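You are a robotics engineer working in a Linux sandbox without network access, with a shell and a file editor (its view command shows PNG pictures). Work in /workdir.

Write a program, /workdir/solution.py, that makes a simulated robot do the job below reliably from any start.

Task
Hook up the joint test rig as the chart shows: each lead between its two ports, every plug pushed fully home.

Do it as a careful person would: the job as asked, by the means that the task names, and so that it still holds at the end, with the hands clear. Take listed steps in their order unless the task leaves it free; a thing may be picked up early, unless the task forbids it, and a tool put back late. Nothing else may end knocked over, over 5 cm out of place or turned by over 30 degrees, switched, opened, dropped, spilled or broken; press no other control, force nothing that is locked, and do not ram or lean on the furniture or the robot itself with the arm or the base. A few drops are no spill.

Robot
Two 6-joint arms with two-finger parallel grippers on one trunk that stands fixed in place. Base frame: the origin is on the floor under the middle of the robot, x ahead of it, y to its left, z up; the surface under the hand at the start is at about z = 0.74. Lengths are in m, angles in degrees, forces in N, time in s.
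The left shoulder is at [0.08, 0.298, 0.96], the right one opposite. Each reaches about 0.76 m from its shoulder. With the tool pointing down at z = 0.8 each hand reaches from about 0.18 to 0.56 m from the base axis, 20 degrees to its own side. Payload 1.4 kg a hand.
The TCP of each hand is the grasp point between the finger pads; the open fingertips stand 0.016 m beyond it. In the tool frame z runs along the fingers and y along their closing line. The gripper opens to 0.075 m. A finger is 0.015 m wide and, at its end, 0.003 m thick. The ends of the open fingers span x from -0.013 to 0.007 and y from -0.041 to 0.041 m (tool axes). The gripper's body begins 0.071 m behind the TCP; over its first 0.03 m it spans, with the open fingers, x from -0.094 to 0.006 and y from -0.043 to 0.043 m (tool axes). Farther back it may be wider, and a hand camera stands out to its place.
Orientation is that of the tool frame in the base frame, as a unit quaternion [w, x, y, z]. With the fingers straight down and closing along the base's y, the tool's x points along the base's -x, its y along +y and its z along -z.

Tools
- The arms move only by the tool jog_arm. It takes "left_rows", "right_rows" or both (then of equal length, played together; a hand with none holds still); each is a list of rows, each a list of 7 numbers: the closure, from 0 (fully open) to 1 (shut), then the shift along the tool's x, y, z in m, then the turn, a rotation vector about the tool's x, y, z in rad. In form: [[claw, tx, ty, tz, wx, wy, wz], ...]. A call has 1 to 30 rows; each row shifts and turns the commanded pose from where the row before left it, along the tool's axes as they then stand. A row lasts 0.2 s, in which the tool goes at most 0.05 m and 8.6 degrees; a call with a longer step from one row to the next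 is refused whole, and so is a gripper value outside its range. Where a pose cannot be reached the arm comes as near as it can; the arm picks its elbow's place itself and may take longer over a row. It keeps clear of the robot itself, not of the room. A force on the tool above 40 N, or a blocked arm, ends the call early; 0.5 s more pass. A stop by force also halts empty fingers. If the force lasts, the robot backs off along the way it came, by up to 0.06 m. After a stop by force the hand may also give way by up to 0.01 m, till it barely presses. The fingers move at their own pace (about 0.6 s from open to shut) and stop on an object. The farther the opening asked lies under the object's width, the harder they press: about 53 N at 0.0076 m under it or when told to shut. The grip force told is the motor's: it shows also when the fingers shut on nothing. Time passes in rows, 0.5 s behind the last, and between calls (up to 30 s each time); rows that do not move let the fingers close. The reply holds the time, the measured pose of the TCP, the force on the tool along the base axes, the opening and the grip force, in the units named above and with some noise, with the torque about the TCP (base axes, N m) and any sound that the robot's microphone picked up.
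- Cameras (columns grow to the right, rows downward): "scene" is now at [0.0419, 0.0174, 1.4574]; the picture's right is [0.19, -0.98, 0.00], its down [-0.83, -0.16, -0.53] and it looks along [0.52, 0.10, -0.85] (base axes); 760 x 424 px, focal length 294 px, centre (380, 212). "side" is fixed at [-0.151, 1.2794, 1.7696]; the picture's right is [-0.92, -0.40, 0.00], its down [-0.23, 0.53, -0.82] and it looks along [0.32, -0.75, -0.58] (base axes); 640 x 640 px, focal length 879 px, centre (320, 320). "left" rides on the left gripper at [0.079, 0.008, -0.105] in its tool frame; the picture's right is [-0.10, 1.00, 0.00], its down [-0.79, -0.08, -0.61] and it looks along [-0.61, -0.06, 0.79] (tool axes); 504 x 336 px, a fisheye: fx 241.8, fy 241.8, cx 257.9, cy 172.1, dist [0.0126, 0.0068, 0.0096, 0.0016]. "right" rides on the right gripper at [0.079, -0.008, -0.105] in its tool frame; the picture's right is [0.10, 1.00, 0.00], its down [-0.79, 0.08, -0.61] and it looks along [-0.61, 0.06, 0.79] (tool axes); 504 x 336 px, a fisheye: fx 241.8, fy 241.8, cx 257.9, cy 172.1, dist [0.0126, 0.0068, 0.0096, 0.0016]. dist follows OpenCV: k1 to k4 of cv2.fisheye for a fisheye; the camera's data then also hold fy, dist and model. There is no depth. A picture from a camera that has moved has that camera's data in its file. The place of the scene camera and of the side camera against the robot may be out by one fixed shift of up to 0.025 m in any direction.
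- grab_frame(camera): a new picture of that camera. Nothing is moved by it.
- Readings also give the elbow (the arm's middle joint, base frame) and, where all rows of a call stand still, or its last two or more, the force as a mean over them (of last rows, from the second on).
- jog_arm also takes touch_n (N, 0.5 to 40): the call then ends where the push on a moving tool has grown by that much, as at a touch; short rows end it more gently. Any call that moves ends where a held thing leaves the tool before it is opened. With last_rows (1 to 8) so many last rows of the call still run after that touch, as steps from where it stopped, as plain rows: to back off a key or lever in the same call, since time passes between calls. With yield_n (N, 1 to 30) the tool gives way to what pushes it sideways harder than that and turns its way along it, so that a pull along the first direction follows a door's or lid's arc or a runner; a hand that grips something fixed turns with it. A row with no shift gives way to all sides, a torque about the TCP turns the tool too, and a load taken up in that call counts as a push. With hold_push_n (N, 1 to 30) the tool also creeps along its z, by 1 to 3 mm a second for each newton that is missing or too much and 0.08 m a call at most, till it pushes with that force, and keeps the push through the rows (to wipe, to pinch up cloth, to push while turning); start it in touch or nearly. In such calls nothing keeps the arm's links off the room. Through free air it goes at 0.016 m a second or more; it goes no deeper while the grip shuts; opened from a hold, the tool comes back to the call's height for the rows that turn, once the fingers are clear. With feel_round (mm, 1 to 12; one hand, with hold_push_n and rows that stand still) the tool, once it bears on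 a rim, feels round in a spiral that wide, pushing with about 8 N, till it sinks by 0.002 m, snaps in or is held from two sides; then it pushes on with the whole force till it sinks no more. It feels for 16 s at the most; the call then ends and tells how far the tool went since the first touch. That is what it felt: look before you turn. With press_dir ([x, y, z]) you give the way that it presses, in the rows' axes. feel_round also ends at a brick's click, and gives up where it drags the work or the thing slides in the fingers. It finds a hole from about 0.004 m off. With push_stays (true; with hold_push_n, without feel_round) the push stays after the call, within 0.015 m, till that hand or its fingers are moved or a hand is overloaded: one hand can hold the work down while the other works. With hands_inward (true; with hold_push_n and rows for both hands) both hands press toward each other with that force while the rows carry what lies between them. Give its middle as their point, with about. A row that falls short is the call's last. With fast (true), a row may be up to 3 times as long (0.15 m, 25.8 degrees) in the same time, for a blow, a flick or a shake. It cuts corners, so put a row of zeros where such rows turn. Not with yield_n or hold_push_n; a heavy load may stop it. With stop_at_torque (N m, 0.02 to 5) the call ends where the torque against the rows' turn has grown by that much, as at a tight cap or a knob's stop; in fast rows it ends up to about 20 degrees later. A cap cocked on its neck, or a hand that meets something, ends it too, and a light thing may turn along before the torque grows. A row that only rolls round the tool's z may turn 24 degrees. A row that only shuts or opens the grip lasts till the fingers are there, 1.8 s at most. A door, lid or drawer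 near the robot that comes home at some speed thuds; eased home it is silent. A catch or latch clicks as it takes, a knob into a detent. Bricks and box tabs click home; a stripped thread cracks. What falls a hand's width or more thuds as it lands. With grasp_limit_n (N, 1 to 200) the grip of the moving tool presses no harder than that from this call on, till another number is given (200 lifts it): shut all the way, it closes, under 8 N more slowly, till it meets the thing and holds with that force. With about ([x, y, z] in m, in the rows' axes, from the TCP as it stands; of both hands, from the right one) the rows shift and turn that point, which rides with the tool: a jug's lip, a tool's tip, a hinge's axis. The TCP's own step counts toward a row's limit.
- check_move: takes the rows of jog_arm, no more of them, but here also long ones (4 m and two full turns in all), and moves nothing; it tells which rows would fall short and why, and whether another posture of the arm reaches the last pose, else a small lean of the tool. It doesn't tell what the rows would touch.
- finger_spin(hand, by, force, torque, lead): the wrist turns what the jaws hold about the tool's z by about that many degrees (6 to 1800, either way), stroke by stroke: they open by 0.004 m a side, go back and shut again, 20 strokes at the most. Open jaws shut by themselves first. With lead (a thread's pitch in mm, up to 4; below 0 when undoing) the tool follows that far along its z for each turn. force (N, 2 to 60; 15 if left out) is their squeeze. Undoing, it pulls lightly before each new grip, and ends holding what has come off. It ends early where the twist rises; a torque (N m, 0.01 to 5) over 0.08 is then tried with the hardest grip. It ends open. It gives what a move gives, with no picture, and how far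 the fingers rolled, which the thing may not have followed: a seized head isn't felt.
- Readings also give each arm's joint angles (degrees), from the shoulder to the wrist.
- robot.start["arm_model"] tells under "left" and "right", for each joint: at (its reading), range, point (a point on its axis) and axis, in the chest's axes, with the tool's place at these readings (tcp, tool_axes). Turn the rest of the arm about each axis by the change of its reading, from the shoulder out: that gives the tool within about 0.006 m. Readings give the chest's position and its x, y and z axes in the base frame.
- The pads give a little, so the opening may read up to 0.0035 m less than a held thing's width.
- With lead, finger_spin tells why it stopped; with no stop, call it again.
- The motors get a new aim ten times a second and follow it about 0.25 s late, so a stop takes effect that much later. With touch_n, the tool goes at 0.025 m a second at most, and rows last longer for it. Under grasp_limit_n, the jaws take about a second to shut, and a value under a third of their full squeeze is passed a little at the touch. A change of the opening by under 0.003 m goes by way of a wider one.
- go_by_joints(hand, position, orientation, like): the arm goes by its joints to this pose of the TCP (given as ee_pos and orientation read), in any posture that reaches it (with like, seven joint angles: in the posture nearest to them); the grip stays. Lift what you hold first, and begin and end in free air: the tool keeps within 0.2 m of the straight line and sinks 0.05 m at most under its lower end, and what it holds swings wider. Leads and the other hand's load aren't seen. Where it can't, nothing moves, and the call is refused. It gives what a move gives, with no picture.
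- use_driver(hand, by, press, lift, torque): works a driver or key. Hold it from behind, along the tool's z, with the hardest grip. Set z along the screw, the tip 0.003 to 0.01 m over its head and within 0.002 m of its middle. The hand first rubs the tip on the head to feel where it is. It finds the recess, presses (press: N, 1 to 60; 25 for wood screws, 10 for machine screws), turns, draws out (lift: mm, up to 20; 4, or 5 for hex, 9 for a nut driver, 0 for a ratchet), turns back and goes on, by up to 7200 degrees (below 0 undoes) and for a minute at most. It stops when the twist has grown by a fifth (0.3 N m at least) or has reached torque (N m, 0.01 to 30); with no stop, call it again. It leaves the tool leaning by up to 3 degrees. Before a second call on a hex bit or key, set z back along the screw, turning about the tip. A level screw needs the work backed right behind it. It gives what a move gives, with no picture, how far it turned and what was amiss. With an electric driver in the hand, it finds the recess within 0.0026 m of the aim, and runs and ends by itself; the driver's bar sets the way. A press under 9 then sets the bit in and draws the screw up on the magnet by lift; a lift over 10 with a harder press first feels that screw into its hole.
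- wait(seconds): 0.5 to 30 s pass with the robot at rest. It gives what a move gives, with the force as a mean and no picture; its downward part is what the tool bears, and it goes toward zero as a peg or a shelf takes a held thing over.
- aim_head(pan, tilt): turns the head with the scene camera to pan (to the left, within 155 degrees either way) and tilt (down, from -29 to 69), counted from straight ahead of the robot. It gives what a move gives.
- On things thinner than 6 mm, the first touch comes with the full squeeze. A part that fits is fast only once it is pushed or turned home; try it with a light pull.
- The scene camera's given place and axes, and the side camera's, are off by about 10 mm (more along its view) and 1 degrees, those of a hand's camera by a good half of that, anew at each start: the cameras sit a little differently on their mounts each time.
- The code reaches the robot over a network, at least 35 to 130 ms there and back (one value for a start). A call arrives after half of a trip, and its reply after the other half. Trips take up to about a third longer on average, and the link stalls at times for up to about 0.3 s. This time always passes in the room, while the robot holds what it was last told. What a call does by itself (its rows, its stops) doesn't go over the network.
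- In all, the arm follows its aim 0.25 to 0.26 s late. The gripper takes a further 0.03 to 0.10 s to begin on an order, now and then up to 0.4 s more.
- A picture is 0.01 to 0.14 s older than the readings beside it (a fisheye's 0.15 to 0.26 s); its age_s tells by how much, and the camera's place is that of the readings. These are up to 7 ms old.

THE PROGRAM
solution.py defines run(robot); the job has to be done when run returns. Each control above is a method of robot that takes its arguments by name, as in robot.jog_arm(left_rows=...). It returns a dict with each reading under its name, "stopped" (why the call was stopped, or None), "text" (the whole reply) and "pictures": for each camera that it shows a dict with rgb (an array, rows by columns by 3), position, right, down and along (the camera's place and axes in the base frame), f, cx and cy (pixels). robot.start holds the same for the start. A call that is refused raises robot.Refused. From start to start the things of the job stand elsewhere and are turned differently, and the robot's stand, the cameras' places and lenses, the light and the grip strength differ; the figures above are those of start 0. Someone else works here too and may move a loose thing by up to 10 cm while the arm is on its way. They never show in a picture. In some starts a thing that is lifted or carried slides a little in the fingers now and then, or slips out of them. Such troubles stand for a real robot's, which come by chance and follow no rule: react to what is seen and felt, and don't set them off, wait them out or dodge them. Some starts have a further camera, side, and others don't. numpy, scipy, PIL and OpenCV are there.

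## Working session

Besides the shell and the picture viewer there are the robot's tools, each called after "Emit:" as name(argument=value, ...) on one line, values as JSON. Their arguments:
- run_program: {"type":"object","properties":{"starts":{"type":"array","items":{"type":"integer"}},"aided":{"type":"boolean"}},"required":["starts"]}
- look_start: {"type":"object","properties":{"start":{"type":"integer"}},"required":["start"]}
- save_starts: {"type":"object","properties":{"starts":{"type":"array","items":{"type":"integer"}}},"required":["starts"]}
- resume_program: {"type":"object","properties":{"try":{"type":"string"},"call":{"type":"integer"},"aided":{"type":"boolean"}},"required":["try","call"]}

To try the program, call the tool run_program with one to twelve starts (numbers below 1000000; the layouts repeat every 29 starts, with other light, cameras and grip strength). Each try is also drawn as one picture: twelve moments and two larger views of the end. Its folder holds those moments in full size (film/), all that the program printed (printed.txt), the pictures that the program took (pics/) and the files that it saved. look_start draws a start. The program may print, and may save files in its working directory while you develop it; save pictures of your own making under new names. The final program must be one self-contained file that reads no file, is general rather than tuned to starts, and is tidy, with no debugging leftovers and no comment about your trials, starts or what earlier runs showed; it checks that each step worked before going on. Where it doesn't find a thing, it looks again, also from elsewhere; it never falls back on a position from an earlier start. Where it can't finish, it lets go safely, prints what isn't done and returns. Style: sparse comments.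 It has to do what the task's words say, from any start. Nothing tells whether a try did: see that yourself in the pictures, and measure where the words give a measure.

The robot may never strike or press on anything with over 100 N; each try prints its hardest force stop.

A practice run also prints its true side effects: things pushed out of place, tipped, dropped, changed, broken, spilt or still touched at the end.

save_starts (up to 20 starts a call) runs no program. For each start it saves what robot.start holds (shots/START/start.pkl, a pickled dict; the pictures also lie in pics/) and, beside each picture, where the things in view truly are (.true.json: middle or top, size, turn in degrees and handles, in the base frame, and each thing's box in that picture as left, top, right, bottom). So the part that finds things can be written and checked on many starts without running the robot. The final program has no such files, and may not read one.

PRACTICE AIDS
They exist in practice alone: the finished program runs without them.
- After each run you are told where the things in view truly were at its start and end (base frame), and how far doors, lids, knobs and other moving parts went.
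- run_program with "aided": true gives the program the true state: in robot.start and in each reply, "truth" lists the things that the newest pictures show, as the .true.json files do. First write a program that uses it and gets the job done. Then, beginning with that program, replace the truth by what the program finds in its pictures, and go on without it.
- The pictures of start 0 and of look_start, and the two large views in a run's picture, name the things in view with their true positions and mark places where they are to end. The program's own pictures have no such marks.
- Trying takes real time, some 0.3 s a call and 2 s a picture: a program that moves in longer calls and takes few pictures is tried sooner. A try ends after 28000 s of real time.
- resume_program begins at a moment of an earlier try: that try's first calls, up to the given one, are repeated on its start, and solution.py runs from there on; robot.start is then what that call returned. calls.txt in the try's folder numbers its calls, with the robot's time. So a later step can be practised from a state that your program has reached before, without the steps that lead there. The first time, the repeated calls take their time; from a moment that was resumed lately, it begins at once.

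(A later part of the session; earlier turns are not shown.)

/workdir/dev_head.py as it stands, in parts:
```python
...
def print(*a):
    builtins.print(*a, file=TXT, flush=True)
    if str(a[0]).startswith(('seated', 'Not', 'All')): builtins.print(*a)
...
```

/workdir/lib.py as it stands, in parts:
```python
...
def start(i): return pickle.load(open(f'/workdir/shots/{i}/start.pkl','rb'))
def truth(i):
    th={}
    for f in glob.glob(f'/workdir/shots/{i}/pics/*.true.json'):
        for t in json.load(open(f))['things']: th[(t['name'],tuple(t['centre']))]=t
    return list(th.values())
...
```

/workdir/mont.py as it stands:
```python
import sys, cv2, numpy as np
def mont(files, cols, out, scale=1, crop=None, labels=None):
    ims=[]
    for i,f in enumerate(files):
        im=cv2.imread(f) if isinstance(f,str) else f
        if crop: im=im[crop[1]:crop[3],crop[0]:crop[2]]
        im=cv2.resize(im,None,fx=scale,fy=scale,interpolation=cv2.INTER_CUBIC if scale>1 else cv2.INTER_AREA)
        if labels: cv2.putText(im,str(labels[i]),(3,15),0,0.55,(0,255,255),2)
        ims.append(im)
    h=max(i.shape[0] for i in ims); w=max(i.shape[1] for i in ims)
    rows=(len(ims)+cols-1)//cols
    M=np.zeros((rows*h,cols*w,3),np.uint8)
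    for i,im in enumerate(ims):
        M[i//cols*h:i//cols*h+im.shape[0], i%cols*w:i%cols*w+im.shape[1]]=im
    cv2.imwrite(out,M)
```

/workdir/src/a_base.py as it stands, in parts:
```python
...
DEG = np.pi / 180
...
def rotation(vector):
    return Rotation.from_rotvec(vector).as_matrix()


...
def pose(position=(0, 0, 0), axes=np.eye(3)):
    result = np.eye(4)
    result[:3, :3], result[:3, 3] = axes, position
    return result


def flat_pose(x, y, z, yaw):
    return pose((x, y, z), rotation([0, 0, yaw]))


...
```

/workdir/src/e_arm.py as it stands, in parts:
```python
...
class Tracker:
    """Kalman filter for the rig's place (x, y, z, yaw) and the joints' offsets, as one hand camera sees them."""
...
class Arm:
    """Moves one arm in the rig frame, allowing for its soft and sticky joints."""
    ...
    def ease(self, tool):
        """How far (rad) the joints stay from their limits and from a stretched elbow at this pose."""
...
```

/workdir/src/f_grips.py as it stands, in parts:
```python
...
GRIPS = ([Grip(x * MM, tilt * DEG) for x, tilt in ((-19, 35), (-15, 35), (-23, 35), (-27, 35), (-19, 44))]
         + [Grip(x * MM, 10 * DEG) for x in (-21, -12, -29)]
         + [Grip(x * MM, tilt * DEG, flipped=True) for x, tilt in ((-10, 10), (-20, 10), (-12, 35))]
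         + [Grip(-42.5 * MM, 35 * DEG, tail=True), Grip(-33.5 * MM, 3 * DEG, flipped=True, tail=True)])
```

View /workdir/v/a.png

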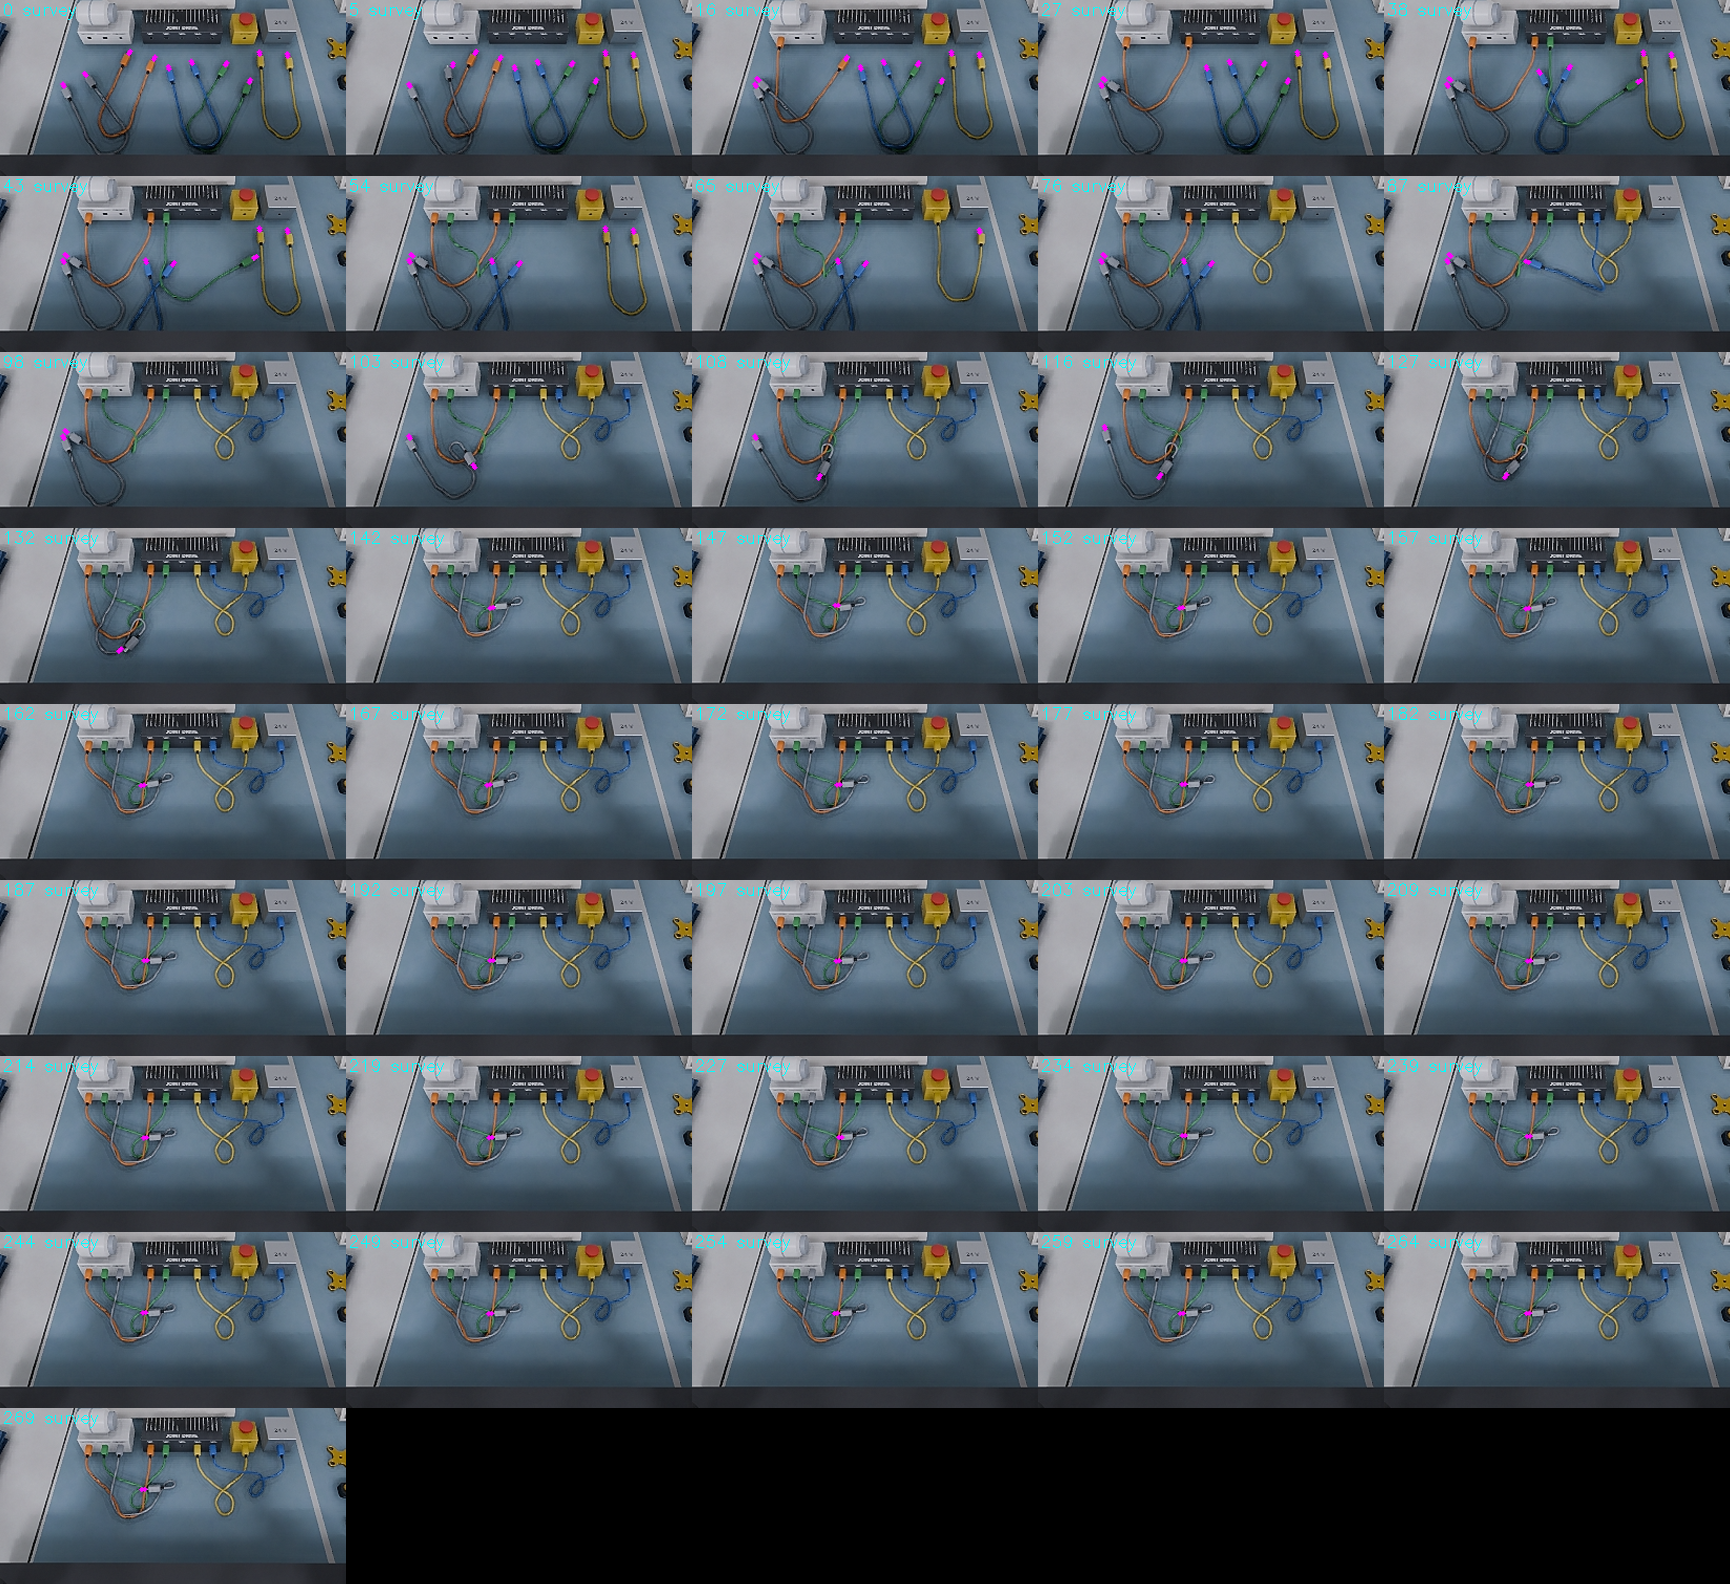

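```bash
cd /workdir && for s in 6 16; do echo == $s; grep -E '^(left|right|TROUBLE|  giving|  lay|  grip|    heard|head|  inspect)' runs/018_start$s/log.txt | cut -c1-70 | sed 's/ 8.[34] 0.0 0.0//' | awk '/^(left|right)/{printf "\n"} {printf "%s |", $0}' | cut -c1-200; done; python show.py 018_6 survey 1.05; cp v/a.png v/b.png;  python show.py 018_16 survey 1.05
```

```text
== 6
head support 0.6729938503902848 |
right green None [-46.1 -93.5 -4.0] |  grip 0 1.0 [0. 0. 0.] |  lay down at [-134.5 -60.0 0.0] |
right yellow None [-85.6 -261.2 22.0] |  grip 0 1.15 [0.17 0.   0.  ] |  lay down at [-134.5 -260.0 0.0] |
right blue X5 [-73.3 36.6 -7.0] |  grip 0 1.19 [0. 0. 0.] |
right blue SUPPLY [-32.2 102.3 15.0] |  grip 4 2.03 [0. 0. 0.] |
left green None [-70.2 -16.3 -15.0] |  grip 0 1.0 [0. 0. 0.] |  lay down at [-84.5 -40.0 0.0] |
left grey BRAKE [-108.3 190.4 7.0] |  grip 0 1.0 [0. 0. 0.] |
left grey X3 [-96.8 300.0 30.0] |  grip 0 1.0 [0. 0. 0.] |
left orange X1 [-104.0 -101.0 15.0] |  grip 4 2.1 [0.   0.   0.21] |TROUBLE the fingers shut to 3.1 mm |
left orange X1 [-90.3 -97.0 19.0] |  grip 4 2.12 [0.   0.   0.42] |    heard: pop |    heard: pop |  giving up: the plug does not enter |  lay down at [-135.3 -40.0 8.3 0.0 3.2 -0.0] |
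right orange None [-212.7 40.4 120.0] |  grip 0 1.03 [0.   0.04 0.  ] |  lay down at [-194.5 80.0 0.0] |
left green X2 [-57.8 -18.0 -11.0] |  grip 3 2.72 [0.  0.2 0. ] |
left green ENCODER [-102.1 -187.7 -34.0] |  grip 4 1.45 [0. 0. 0.] |
left orange X1 [-200.2 79.4 60.0] |TROUBLE the plug is not where it was |
right orange None [-141.8 92.1 -116.0] |  grip 10 3.48 [0.   0.8  0.17] |TROUBLE the plug lies otherwise |
left orange X1 [-139.2 93.7 16.3 36.7 46.1 -64.9] |  grip 9 6.56 [0.16 0.1  0.59] |TROUBLE the plug lies otherwise |
left orange X1 [-137.7 94.9 14.5 32.9 24.6 -75.3] |  grip 2 4.79 [0.   0.62 0.8 ] |TROUBLE the fingers rest on something |
left orange X1 [-141.3 96.3 2.1 -37.2 23.4 -68.2] |  grip 3 6.15 [0.08 0.89 0.49] |
left orange MOTOR [-48.1 183.8 26.0] |  grip 0 4.0 [0.   0.49 0.47] |TROUBLE the plug lies otherwise |
left orange MOTOR [-50.3 180.5 7.8 1.9 6.2 18.4] |  grip 2 5.46 [0.   0.86 0.55] |    heard: pop |    heard: pop |  giving up: the plug has slipped |  lay down at [-84.5 260.0 0.0] |
left orange MOTOR [-84.5 260.0 0.0] |  grip 2 2.42 [0.09 1.   0.03] |  giving up: the plug has slipped |  lay down at [-164.5 220.0 0.0] |
left orange MOTOR [-171.1 229.7 34.0] |  grip 0 1.42 [0.  0.7 0. ] |    heard: thud |TROUBLE stopped in row 4 (left hand): the force on the tool passed its |
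left orange MOTOR [-132.0 214.0 15.0] |  grip 0 1.0 [0. 0. 0.] |
right yellow STOP [-134.5 -260.0 0.0] |  grip 0 1.15 [0.19 0.   0.  ] |
right yellow X4 [-51.3 -343.0 -19.0] |  grip 0 1.91 [0.07 0.   0.85] |  inspect ENCODER False 0.0 0.0 |  inspect MOTOR True -0.3 0.87 |  inspect BRAKE False 0.0 -0.04 |  inspect X3 True -0.5 0.64 |  i
right blue None [-131.8 14.1 -116.0] |  grip 2 3.6 [0.   0.72 0.9 ] |TROUBLE the fingers shut to 4.3 mm |
left blue None [-118.5 31.1 17.9 2.7 1.5 50.3] |TROUBLE the plug is not where it was |
left grey BRAKE [-134.6 265.8 30.0] |  grip 0 1.0 [0. 0. 0.] |
left green None [-200.0 204.5 90.0] |  grip 6 1.79 [0.   0.   0.35] |  lay down at [-164.5 240.0 0.0] |
left green ENCODER [-145.2 232.4 60.0] |  grip 0 1.52 [0.   0.   0.87] |
right blue None [-76.0 -146.0 -105.0] |TROUBLE the plug is not where it was |
left blue None [-120.0 3.0 -135.0] |  grip 8 2.54 [0.   0.   0.06] |TROUBLE the fingers shut to 18.4 mm |
right blue None [-120.3 7.4 13.3 24.8 -3.6 -134.7] |  grip 10 3.02 [0.   0.   0.02] |TROUBLE the plug was lost from sight |
left blue None [-121.4 8.3 29.5 9.3 -51.8 -148.0] |  grip 8 5.53 [0.   0.   0.03] |TROUBLE the fingers shut to 18.1 mm |
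right blue None [-97.7 -161.0 -109.0] |  grip 9 2.73 [0.   0.   0.38] |  lay down at [-172.2 -83.4 -60.0] |
left blue None [-159.0 -98.0 -105.0] |  grip 3 1.99 [0.   0.95 0.01] |TROUBLE the plug lies otherwise |
right blue None [-162.5 -89.2 16.1 8.0 -10.2 -110.1] |  grip 9 3.55 [0.   0.92 0.  ] |TROUBLE the fingers shut to 3.3 mm |
right blue None [-177.6 -98.2 -131.0] |  grip 9 3.1 [0. 1. 0.] |  lay down at [-172.2 -163.4 -60.0] |
left blue None [-85.2 -12.9 -64.0] |  grip 0 1.77 [0.03 0.98 0.  ] |TROUBLE the plug was lost from sight |
left blue None [-84.9 -21.9 -7.4 -19.3 23.7 -74.5] |  grip 1 2.79 [0.   0.98 0.  ] |TROUBLE the plug was lost from sight |
left blue None [-79.2 -12.6 -0.3 -3.2 -8.7 -66.3] |  grip 4 4.52 [0.09 0.98 0.  ] |TROUBLE the plug was lost from sight |
== 16
head support 0.7645648397723288 |
right yellow None [-38.8 -274.0 11.0] |  grip 0 1.0 [0. 0. 0.] |  lay down at [-109.5 -320.0 0.0] |
right yellow None [-86.2 -283.7 15.0] |  grip 0 1.0 [0. 0. 0.] |  lay down at [-109.5 -320.0 0.0] |
right blue X5 [-42.5 -87.1 -4.0] |  grip 0 1.0 [0. 0. 0.] |  giving up: stopped in row 10 (right hand): the held thing left the t |TROUBLE stopped in row 10 (right hand): the held thing left the tool;
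left blue X5 [-41.7 -84.9 8.7 0.7 -0.6 -2.5] |  grip 1 1.7 [0. 0. 0.] |
right blue SUPPLY [-42.1 -7.5 -4.0] |  grip 0 1.09 [0. 0. 0.] |
left grey None [-72.7 284.9 11.0] |  grip 0 1.0 [0. 0. 0.] |  lay down at [-84.5 310.0 0.0] |
left orange X1 [-128.8 85.0 -30.0] |  grip 0 1.0 [0.   0.01 0.  ] |
left orange MOTOR [-39.0 149.3 -19.0] |  grip 0 1.0 [0. 0. 0.] |
left grey BRAKE [-57.0 223.0 15.0] |  grip 0 1.0 [0. 0. 0.] |
left grey X3 [-90.1 317.8 26.0] |  grip 0 1.0 [0. 0. 0.] |
left green X2 [-112.6 -88.2 26.0] |TROUBLE the plug is not where it was |
right green None [-121.9 -100.2 56.0] |  grip 12 4.98 [1.   0.04 0.08] |TROUBLE the fingers shut to 10.1 mm |
right green None [-130.0 -99.8 79.0] |  grip 6 3.93 [0.   0.9  0.34] |  lay down at [-109.5 -50.0 0.0] |
right green None [-112.7 -38.2 75.0] |  grip 0 1.0 [0. 0. 0.] |  lay down at [-164.5 40.0 0.0] |
right yellow STOP [-84.2 -289.7 15.0] |  grip 0 1.0 [0. 0. 0.] |
right yellow X4 [-27.6 -356.8 -26.0] |  grip 0 1.43 [0.   0.   0.71] |
right green None [-306.7 -22.8 139.0] |  grip 0 1.01 [0.   0.01 0.  ] |  lay down at [-164.5 0.0 0.0] |
right green None [-172.0 65.7 71.0] |  grip 0 1.0 [0. 0. 0.] |  lay down at [-194.5 60.0 0.0] |
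right green None [-215.0 53.5 90.0] |  grip 0 1.0 [0. 0. 0.] |  lay down at [-194.5 90.0 0.0] |
right green None [-295.8 -38.1 116.0] |  grip 0 1.0 [0. 0. 0.] |  lay down at [-164.5 10.0 0.0] |
right green None [-191.6 67.7 83.0] |  grip 0 1.0 [0. 0. 0.] |  lay down at [-219.5 60.0 0.0] |
right green None [-286.3 -58.2 105.0] |  grip 0 1.0 [0. 0. 0.] |  lay down at [-164.5 0.0 0.0] |
right green None [-211.9 54.5 86.0] |  grip 0 1.0 [0. 0. 0.] |  lay down at [-194.5 90.0 0.0] |
right green None [-309.0 -69.8 120.0] |  grip 0 1.2 [0.   0.33 0.  ] |  lay down at [-164.5 10.0 0.0] |
right green None [-194.6 63.7 83.0] |  grip 0 1.0 [0. 0. 0.] |  lay down at [-219.5 60.0 0.0] |
right green None [-292.7 -65.0 109.0] |  grip 0 1.0 [0. 0. 0.] |  lay down at [-164.5 10.0 0.0] |
right green None [-188.0 65.2 79.0] |  grip 0 1.0 [0. 0. 0.] |  lay down at [-219.5 60.0 0.0] |
right green None [-287.3 -58.2 105.0] |  grip 0 1.0 [0. 0. 0.] |  lay down at [-164.5 -10.0 0.0] |
right green None [-214.1 50.4 83.0] |  grip 0 1.0 [0. 0. 0.] |  lay down at [-164.5 40.0 0.0] |
right green None [-196.7 53.8 75.0] |  grip 0 1.0 [0. 0. 0.] |  lay down at [-219.5 50.0 0.0] |
right green None [-278.1 -45.5 94.0] |  grip 0 1.0 [0. 0. 0.] |  lay down at [-164.5 -10.0 0.0] |
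right green None [-216.9 47.5 86.0] |  grip 0 1.0 [0. 0. 0.] |  lay down at [-194.5 80.0 0.0] |
right green None [-299.7 -51.0 109.0] |  grip 0 1.0 [0. 0. 0.] |  lay down at [-164.5 10.0 0.0] |
right green None [-190.7 60.8 75.0] |  grip 0 1.0 [0. 0. 0.] |  lay down at [-219.5 60.0 0.0] |
right green None [-229.1 53.5 94.0] |  grip 0 1.0 [0. 0. 0.] |  lay down at [-194.5 90.0 0.0] |
right green None [-289.7 -53.0 109.0] |  grip 0 1.0 [0. 0. 0.] |  lay down at [-164.5 20.0 0.0] |
right green None [-193.5 62.9 94.0] |  grip 0 1.0 [0. 0. 0.] |  lay down at [-219.5 80.0 0.0] |
right green None [-221.0 51.5 90.0] |  grip 0 1.0 [0. 0. 0.] |  lay down at [-194.5 90.0 0.0] |
right green None [-286.8 -57.6 112.0] |  grip 0 1.0 [0. 0. 0.] |  lay down at [-164.5 20.0 0.0] |
right green None [-196.0 65.6 98.0] |  grip 0 1.0 [0. 0. 0.] |  lay down at [-219.5 80.0 0.0] |
```

View /workdir/v/b.png

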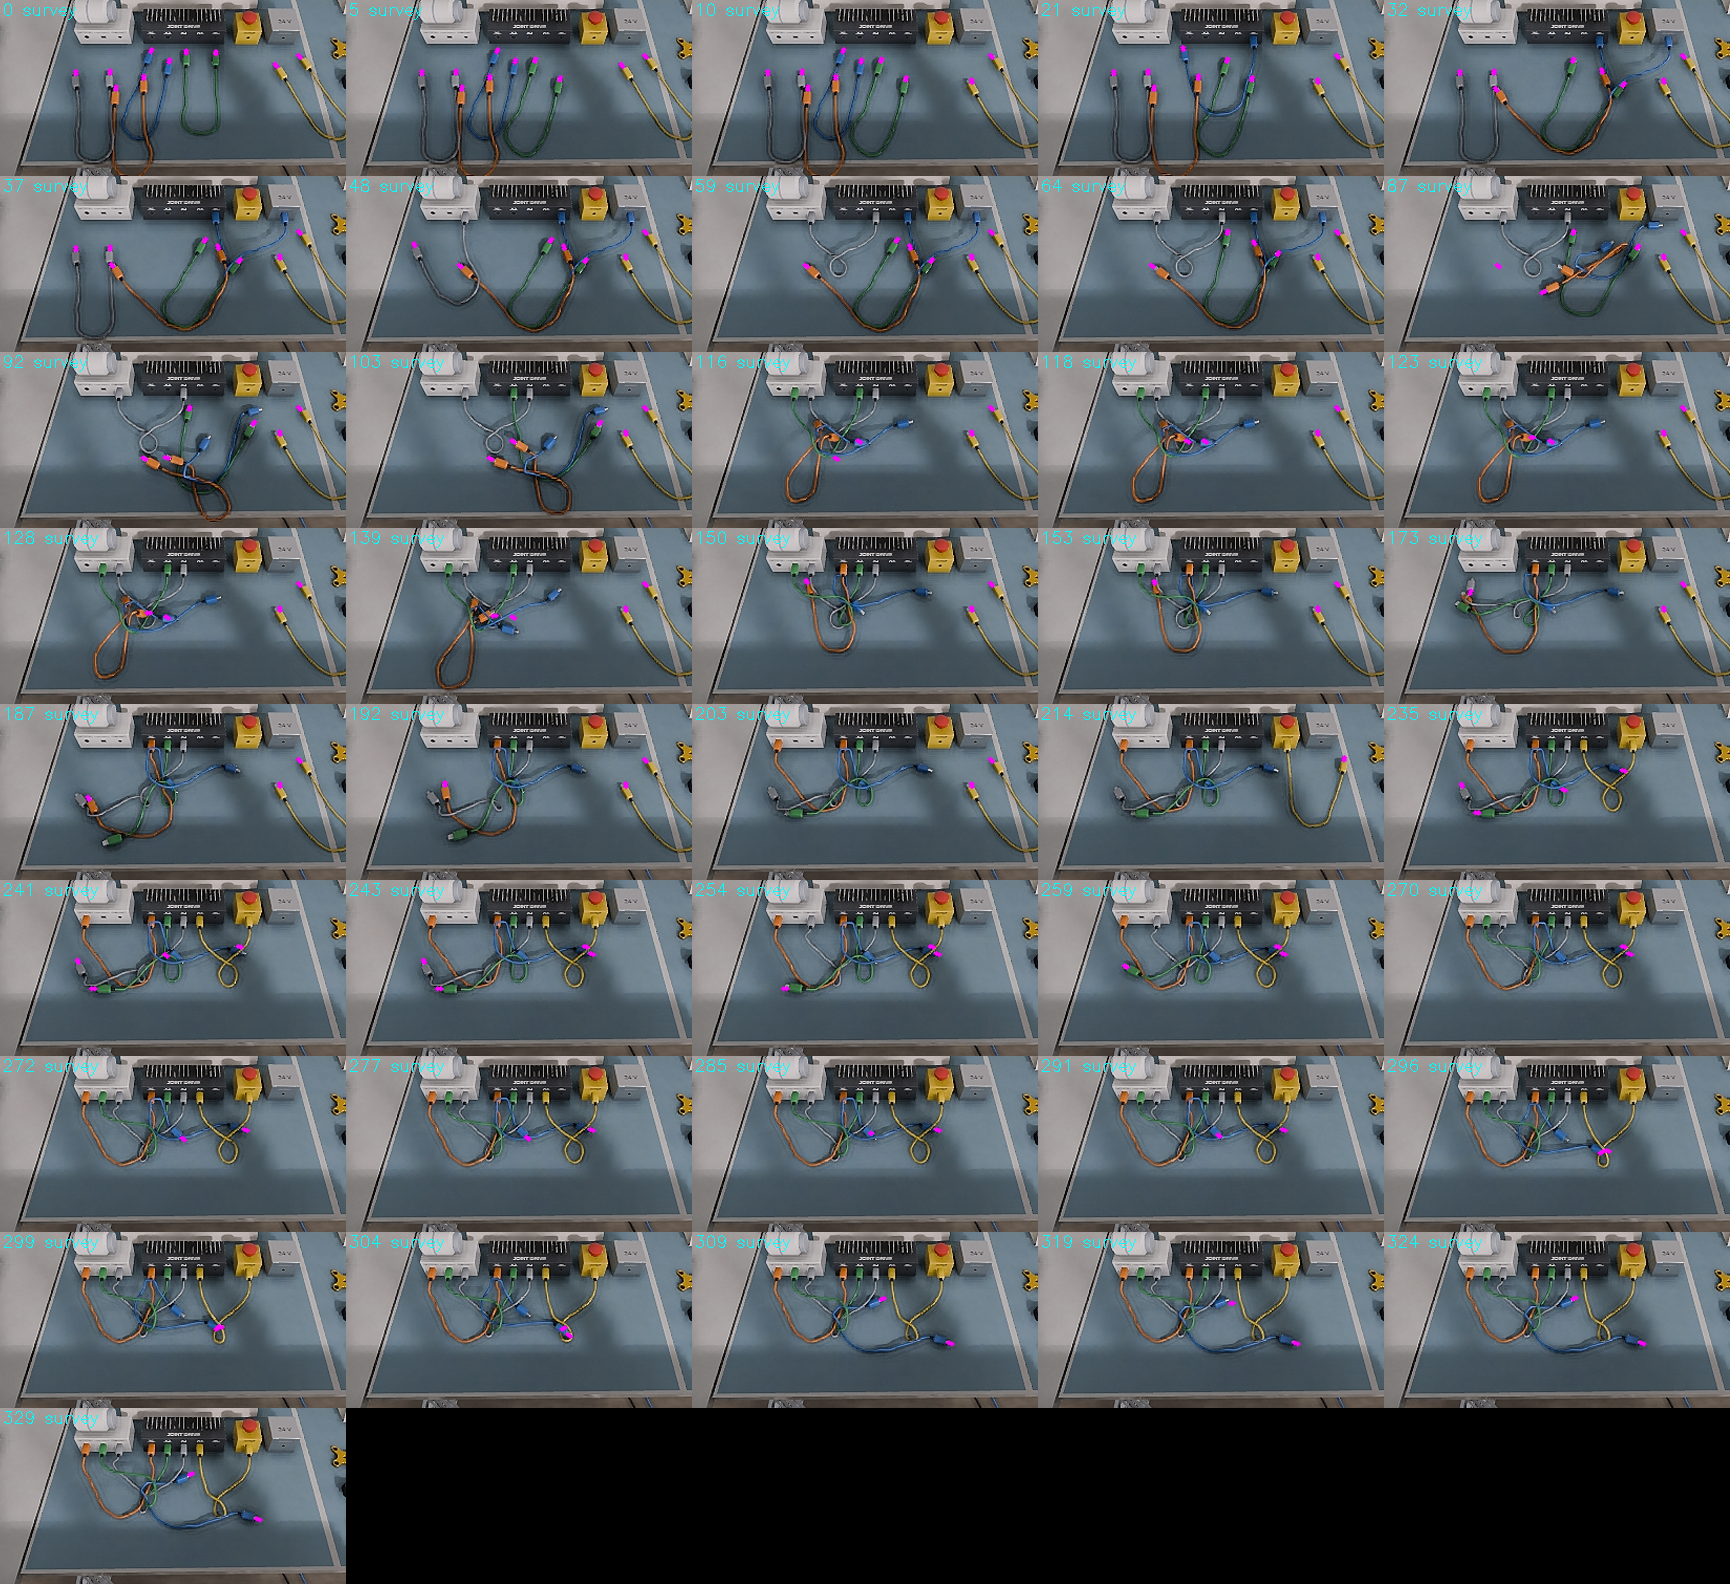

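View /workdir/v/a.png

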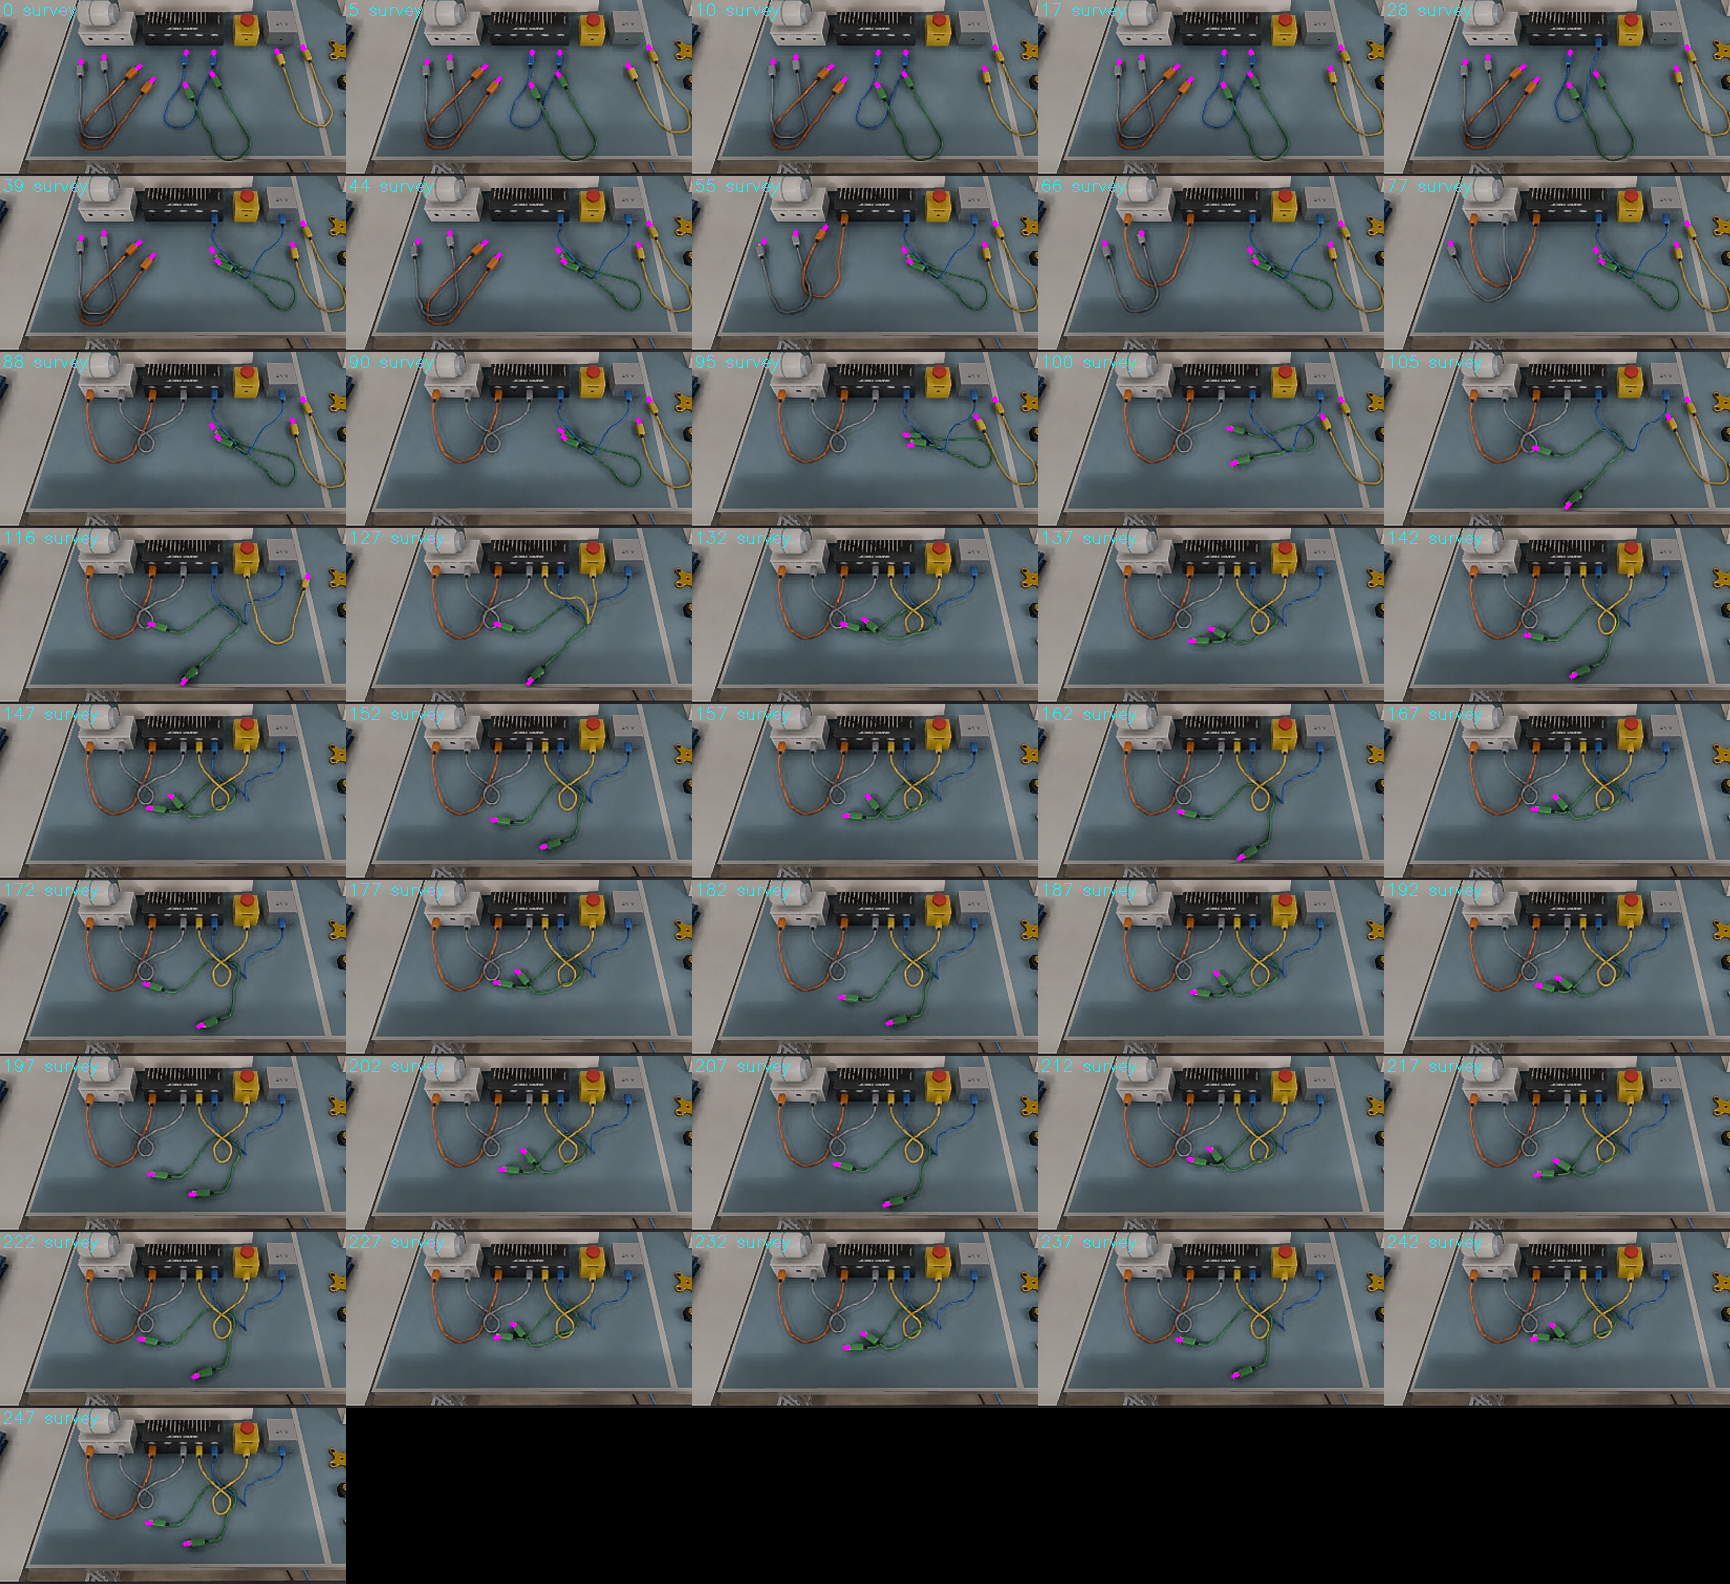

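```bash
cd /workdir && which gcc cc g++ clang tcc; python -c "import numba" ; python -c "import mujoco"; nproc; for s in 0 5 6 16; do ls -l --time-style=full-iso runs/018_start$s/ | awk '{print $7, $9}' | tr '\n' ' ' | sed 's/\.[0-9]\{9\}//g'; echo; done; python - <<'EOF'
from lib import *
s=start(0); print(np.round(s['arm_model']['left']['range']))
ims=[cv2.imread(f'shots/{i}/pics/000_scene.png') for i in (0,1,2,4,7,8)]
mont([cv2.resize(im,None,fx=1.1,fy=1.1) for im in ims],2,'v/a.png')
EOF
```

```text
2
  00:00:00 calls.txt 22:11:40 film 00:00:00 film.png 22:10:59 log.pkl 22:10:59 log.txt 22:10:59 pics 22:10:59 printed.txt 21:57:12 solution.py 
  00:00:00 calls.txt 22:23:34 film 00:00:00 film.png 22:22:44 log.pkl 22:22:44 log.txt 22:22:43 pics 22:22:44 printed.txt 21:57:10 solution.py 
  00:00:00 calls.txt 22:31:21 film 00:00:00 film.png 22:30:52 log.pkl 22:30:52 log.txt 22:30:50 pics 22:30:52 printed.txt 21:57:09 solution.py 
  00:00:00 calls.txt 22:24:40 film 00:00:00 film.png 22:24:08 log.pkl 22:24:08 log.txt 22:24:07 pics 22:24:08 printed.txt 21:57:10 solution.py 
[[-148.  173.]
 [ -88.  118.]
 [   0.    0.]
 [   2.  175.]
 [ -88.   88.]
 [   2.  178.]
 [-118.  118.]]which: no gcc in (/usr/local/sbin:/usr/local/bin:/usr/sbin:/usr/bin:/sbin:/bin)
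which: no cc in (/usr/local/sbin:/usr/local/bin:/usr/sbin:/usr/bin:/sbin:/bin)
which: no g++ in (/usr/local/sbin:/usr/local/bin:/usr/sbin:/usr/bin:/sbin:/bin)
which: no clang in (/usr/local/sbin:/usr/local/bin:/usr/sbin:/usr/bin:/sbin:/bin)
which: no tcc in (/usr/local/sbin:/usr/local/bin:/usr/sbin:/usr/bin:/sbin:/bin)
Traceback (most recent call last):
  File "<string>", line 1, in <module>
    import numba
ModuleNotFoundError: No module named 'numba'
```

View /workdir/v/a.png

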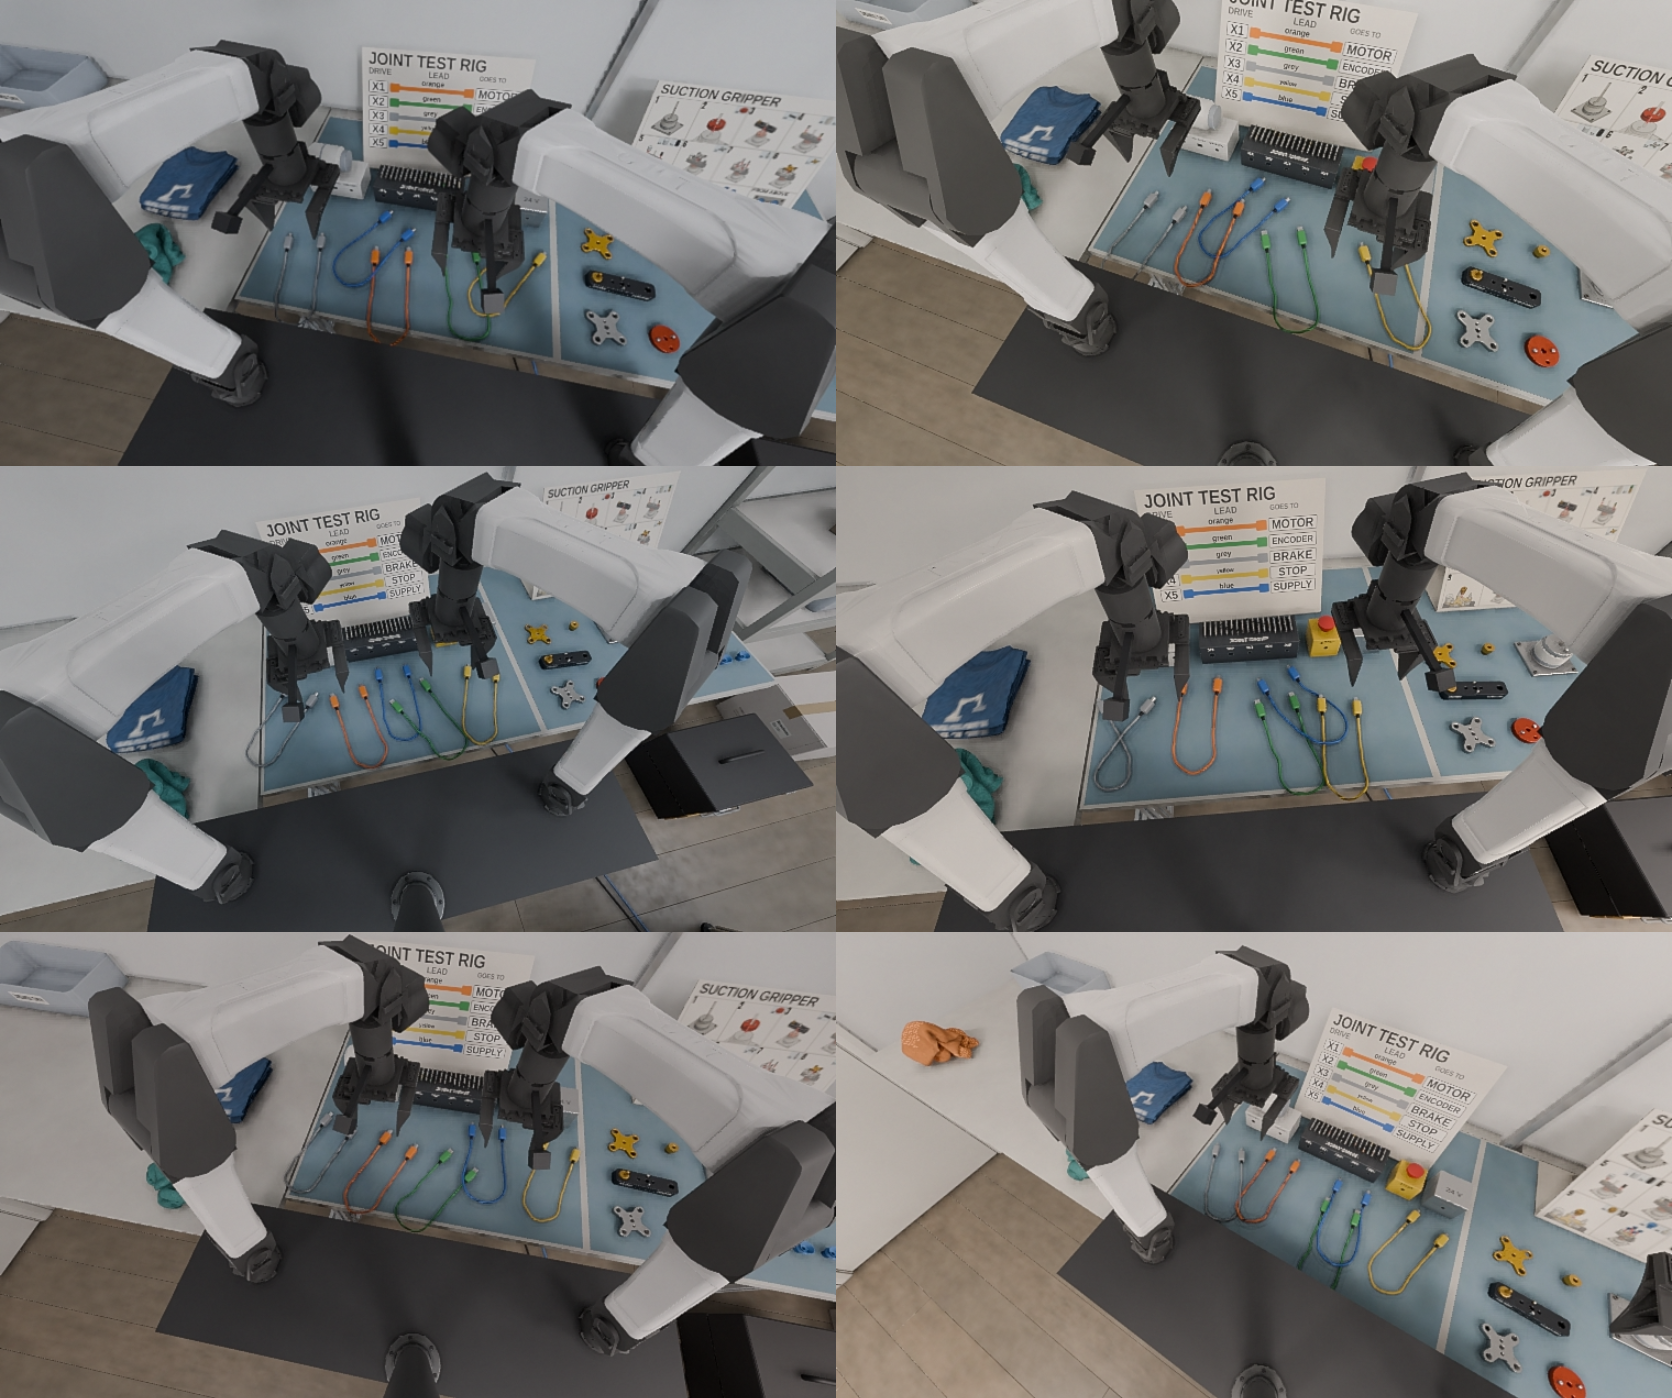

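```bash
cd /workdir && python -c "import mujoco; print(mujoco.__version__)"; python --version; free -g | head -2
```

```text
3.10.0
Python 3.13.15
               total        used        free      shared  buff/cache   available
Mem:               3           0           3           0           0           3
```

```bash
cd /workdir && cat > t30.py <<'EOF'
from lib import *
class R: pass
for i in (0,5,6):
    r=R(); r.start=start(i)
    t=[x for x in truth(i) if 'lead' in x['name']]; print([(x['name'],x['size']) for x in t][:2])
    rig=flat_pose(*{0:(.55,.109),5:(.5,.009),6:(.55,.009)}[i],.74,0)
    for side in ('left','right'):
        a=Arm(r,side); a.tracker=Tracker(a.chain,rig)
        for pitch in (0,25,45):
            print(i,side,pitch,[[int(a.ease(pose((x,y*a.sign,.48),rotation([0,-pitch*DEG,0]))@GRIPS[0].tool)/DEG) for y in (-.15,-.05,.05,.15,.3)] for x in (-.05,-.15)])
EOF
python t30.py; cat dev6.py | head -40
```

```text
def run(robot):
    job = resumed(robot, RUN, CALL)
    try:
        job.survey()
        for side, x, y, yaw in SPOTS:
            arm = job.arms[side]; arm.set_opening(40 * MM)
            arm.move(pose((x + 0.03, y, 0.19), hand_axes(0, 0)), pose((x + 0.03, y, 0.11), hand_axes(0, 0)), speed=0.2)
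            note('top', arm.look(job.seated))
            arm.set_opening(27 * MM)
            arm.move(raised(lying((x, y, HALF_WIDTH), yaw * DEG) @ GRIPS[0].tool, 0.06))
            note('oblique', arm.look(job.seated))
            arm.move(raised(arm.tool(), 0.1)); arm.park()
    finally: pickle.dump(LOG, open('log.pkl', 'wb'))Traceback (most recent call last):
  File "/workdir/t30.py", line 5, in <module>
    t=[x for x in truth(i) if 'lead' in x['name']]; print([(x['name'],x['size']) for x in t][:2])
                                                                      ~^^^^^^^^
KeyError: 'size'
```

```bash
cd /workdir && sed -i "s/print(\[(x\['name'\],x\['size'\]) for x in t\]\[:2\])/print(t[:1])/" t30.py && python t30.py
```

```text
[{'name': 'orange lead', 'centre': [0.264, 0.119, 0.743], 'corners': [[0.206, 0.074, 0.742], [0.366, 0.095, 0.748], [0.353, 0.174, 0.748], [0.198, 0.139, 0.742]], 'top_z': 0.748, 'box': [105, 14, 207, 143]}]
0 left 0 [[-57, -57, -57, -57, -57], [-57, -57, -57, -57, -57]]
0 left 25 [[-57, -57, 0, 10, 4], [-57, -3, 18, 26, 21]]
0 left 45 [[2, 28, 41, 47, 44], [17, 32, 47, 53, 54]]
0 right 0 [[-57, -57, -57, -57, -57], [-57, -57, -57, -57, -57]]
0 right 25 [[-57, -57, -57, -57, 4], [-57, -57, -57, -10, 21]]
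0 right 45 [[-57, -57, -4, 24, 44], [-57, -57, 11, 31, 54]]
[{'name': 'orange lead', 'centre': [0.309, 0.165, 0.745], 'corners': [[0.392, 0.103, 0.748], [0.412, 0.175, 0.749], [0.257, 0.211, 0.743], [0.237, 0.149, 0.748]], 'top_z': 0.749, 'box': [218, 14, 286, 129]}]
5 left 0 [[-57, -57, -57, -57, -57], [-57, -57, -57, -57, -57]]
5 left 25 [[-57, -57, -13, 11, 20], [-57, -57, 0, 19, 25]]
5 left 45 [[-57, 12, 35, 48, 54], [-57, 18, 24, 36, 43]]
5 right 0 [[-57, -57, -57, -57, -57], [-57, -57, -57, -57, -57]]
5 right 25 [[-57, -57, -25, 8, 20], [-57, -57, -5, 17, 25]]
5 right 45 [[-57, 6, 32, 46, 54], [-57, 12, 22, 33, 43]]
[{'name': 'orange lead', 'centre': [0.27, 0.127, 0.745], 'corners': [[0.205, 0.089, 0.745], [0.381, 0.109, 0.748], [0.349, 0.176, 0.749], [0.199, 0.147, 0.742]], 'top_z': 0.749, 'box': [209, -9, 296, 122]}]
6 left 0 [[-57, -57, -57, -57, -57], [-57, -57, -57, -57, -57]]
6 left 25 [[-57, -57, -57, 0, 11], [-57, -57, -3, 18, 27]]
6 left 45 [[-57, 3, 28, 41, 48], [-57, 17, 32, 47, 52]]
6 right 0 [[-57, -57, -57, -57, -57], [-57, -57, -57, -57, -57]]
6 right 25 [[-57, -57, -57, -3, 11], [-57, -57, -10, 15, 27]]
6 right 45 [[-57, -4, 24, 39, 47], [-57, 11, 30, 43, 52]]
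```

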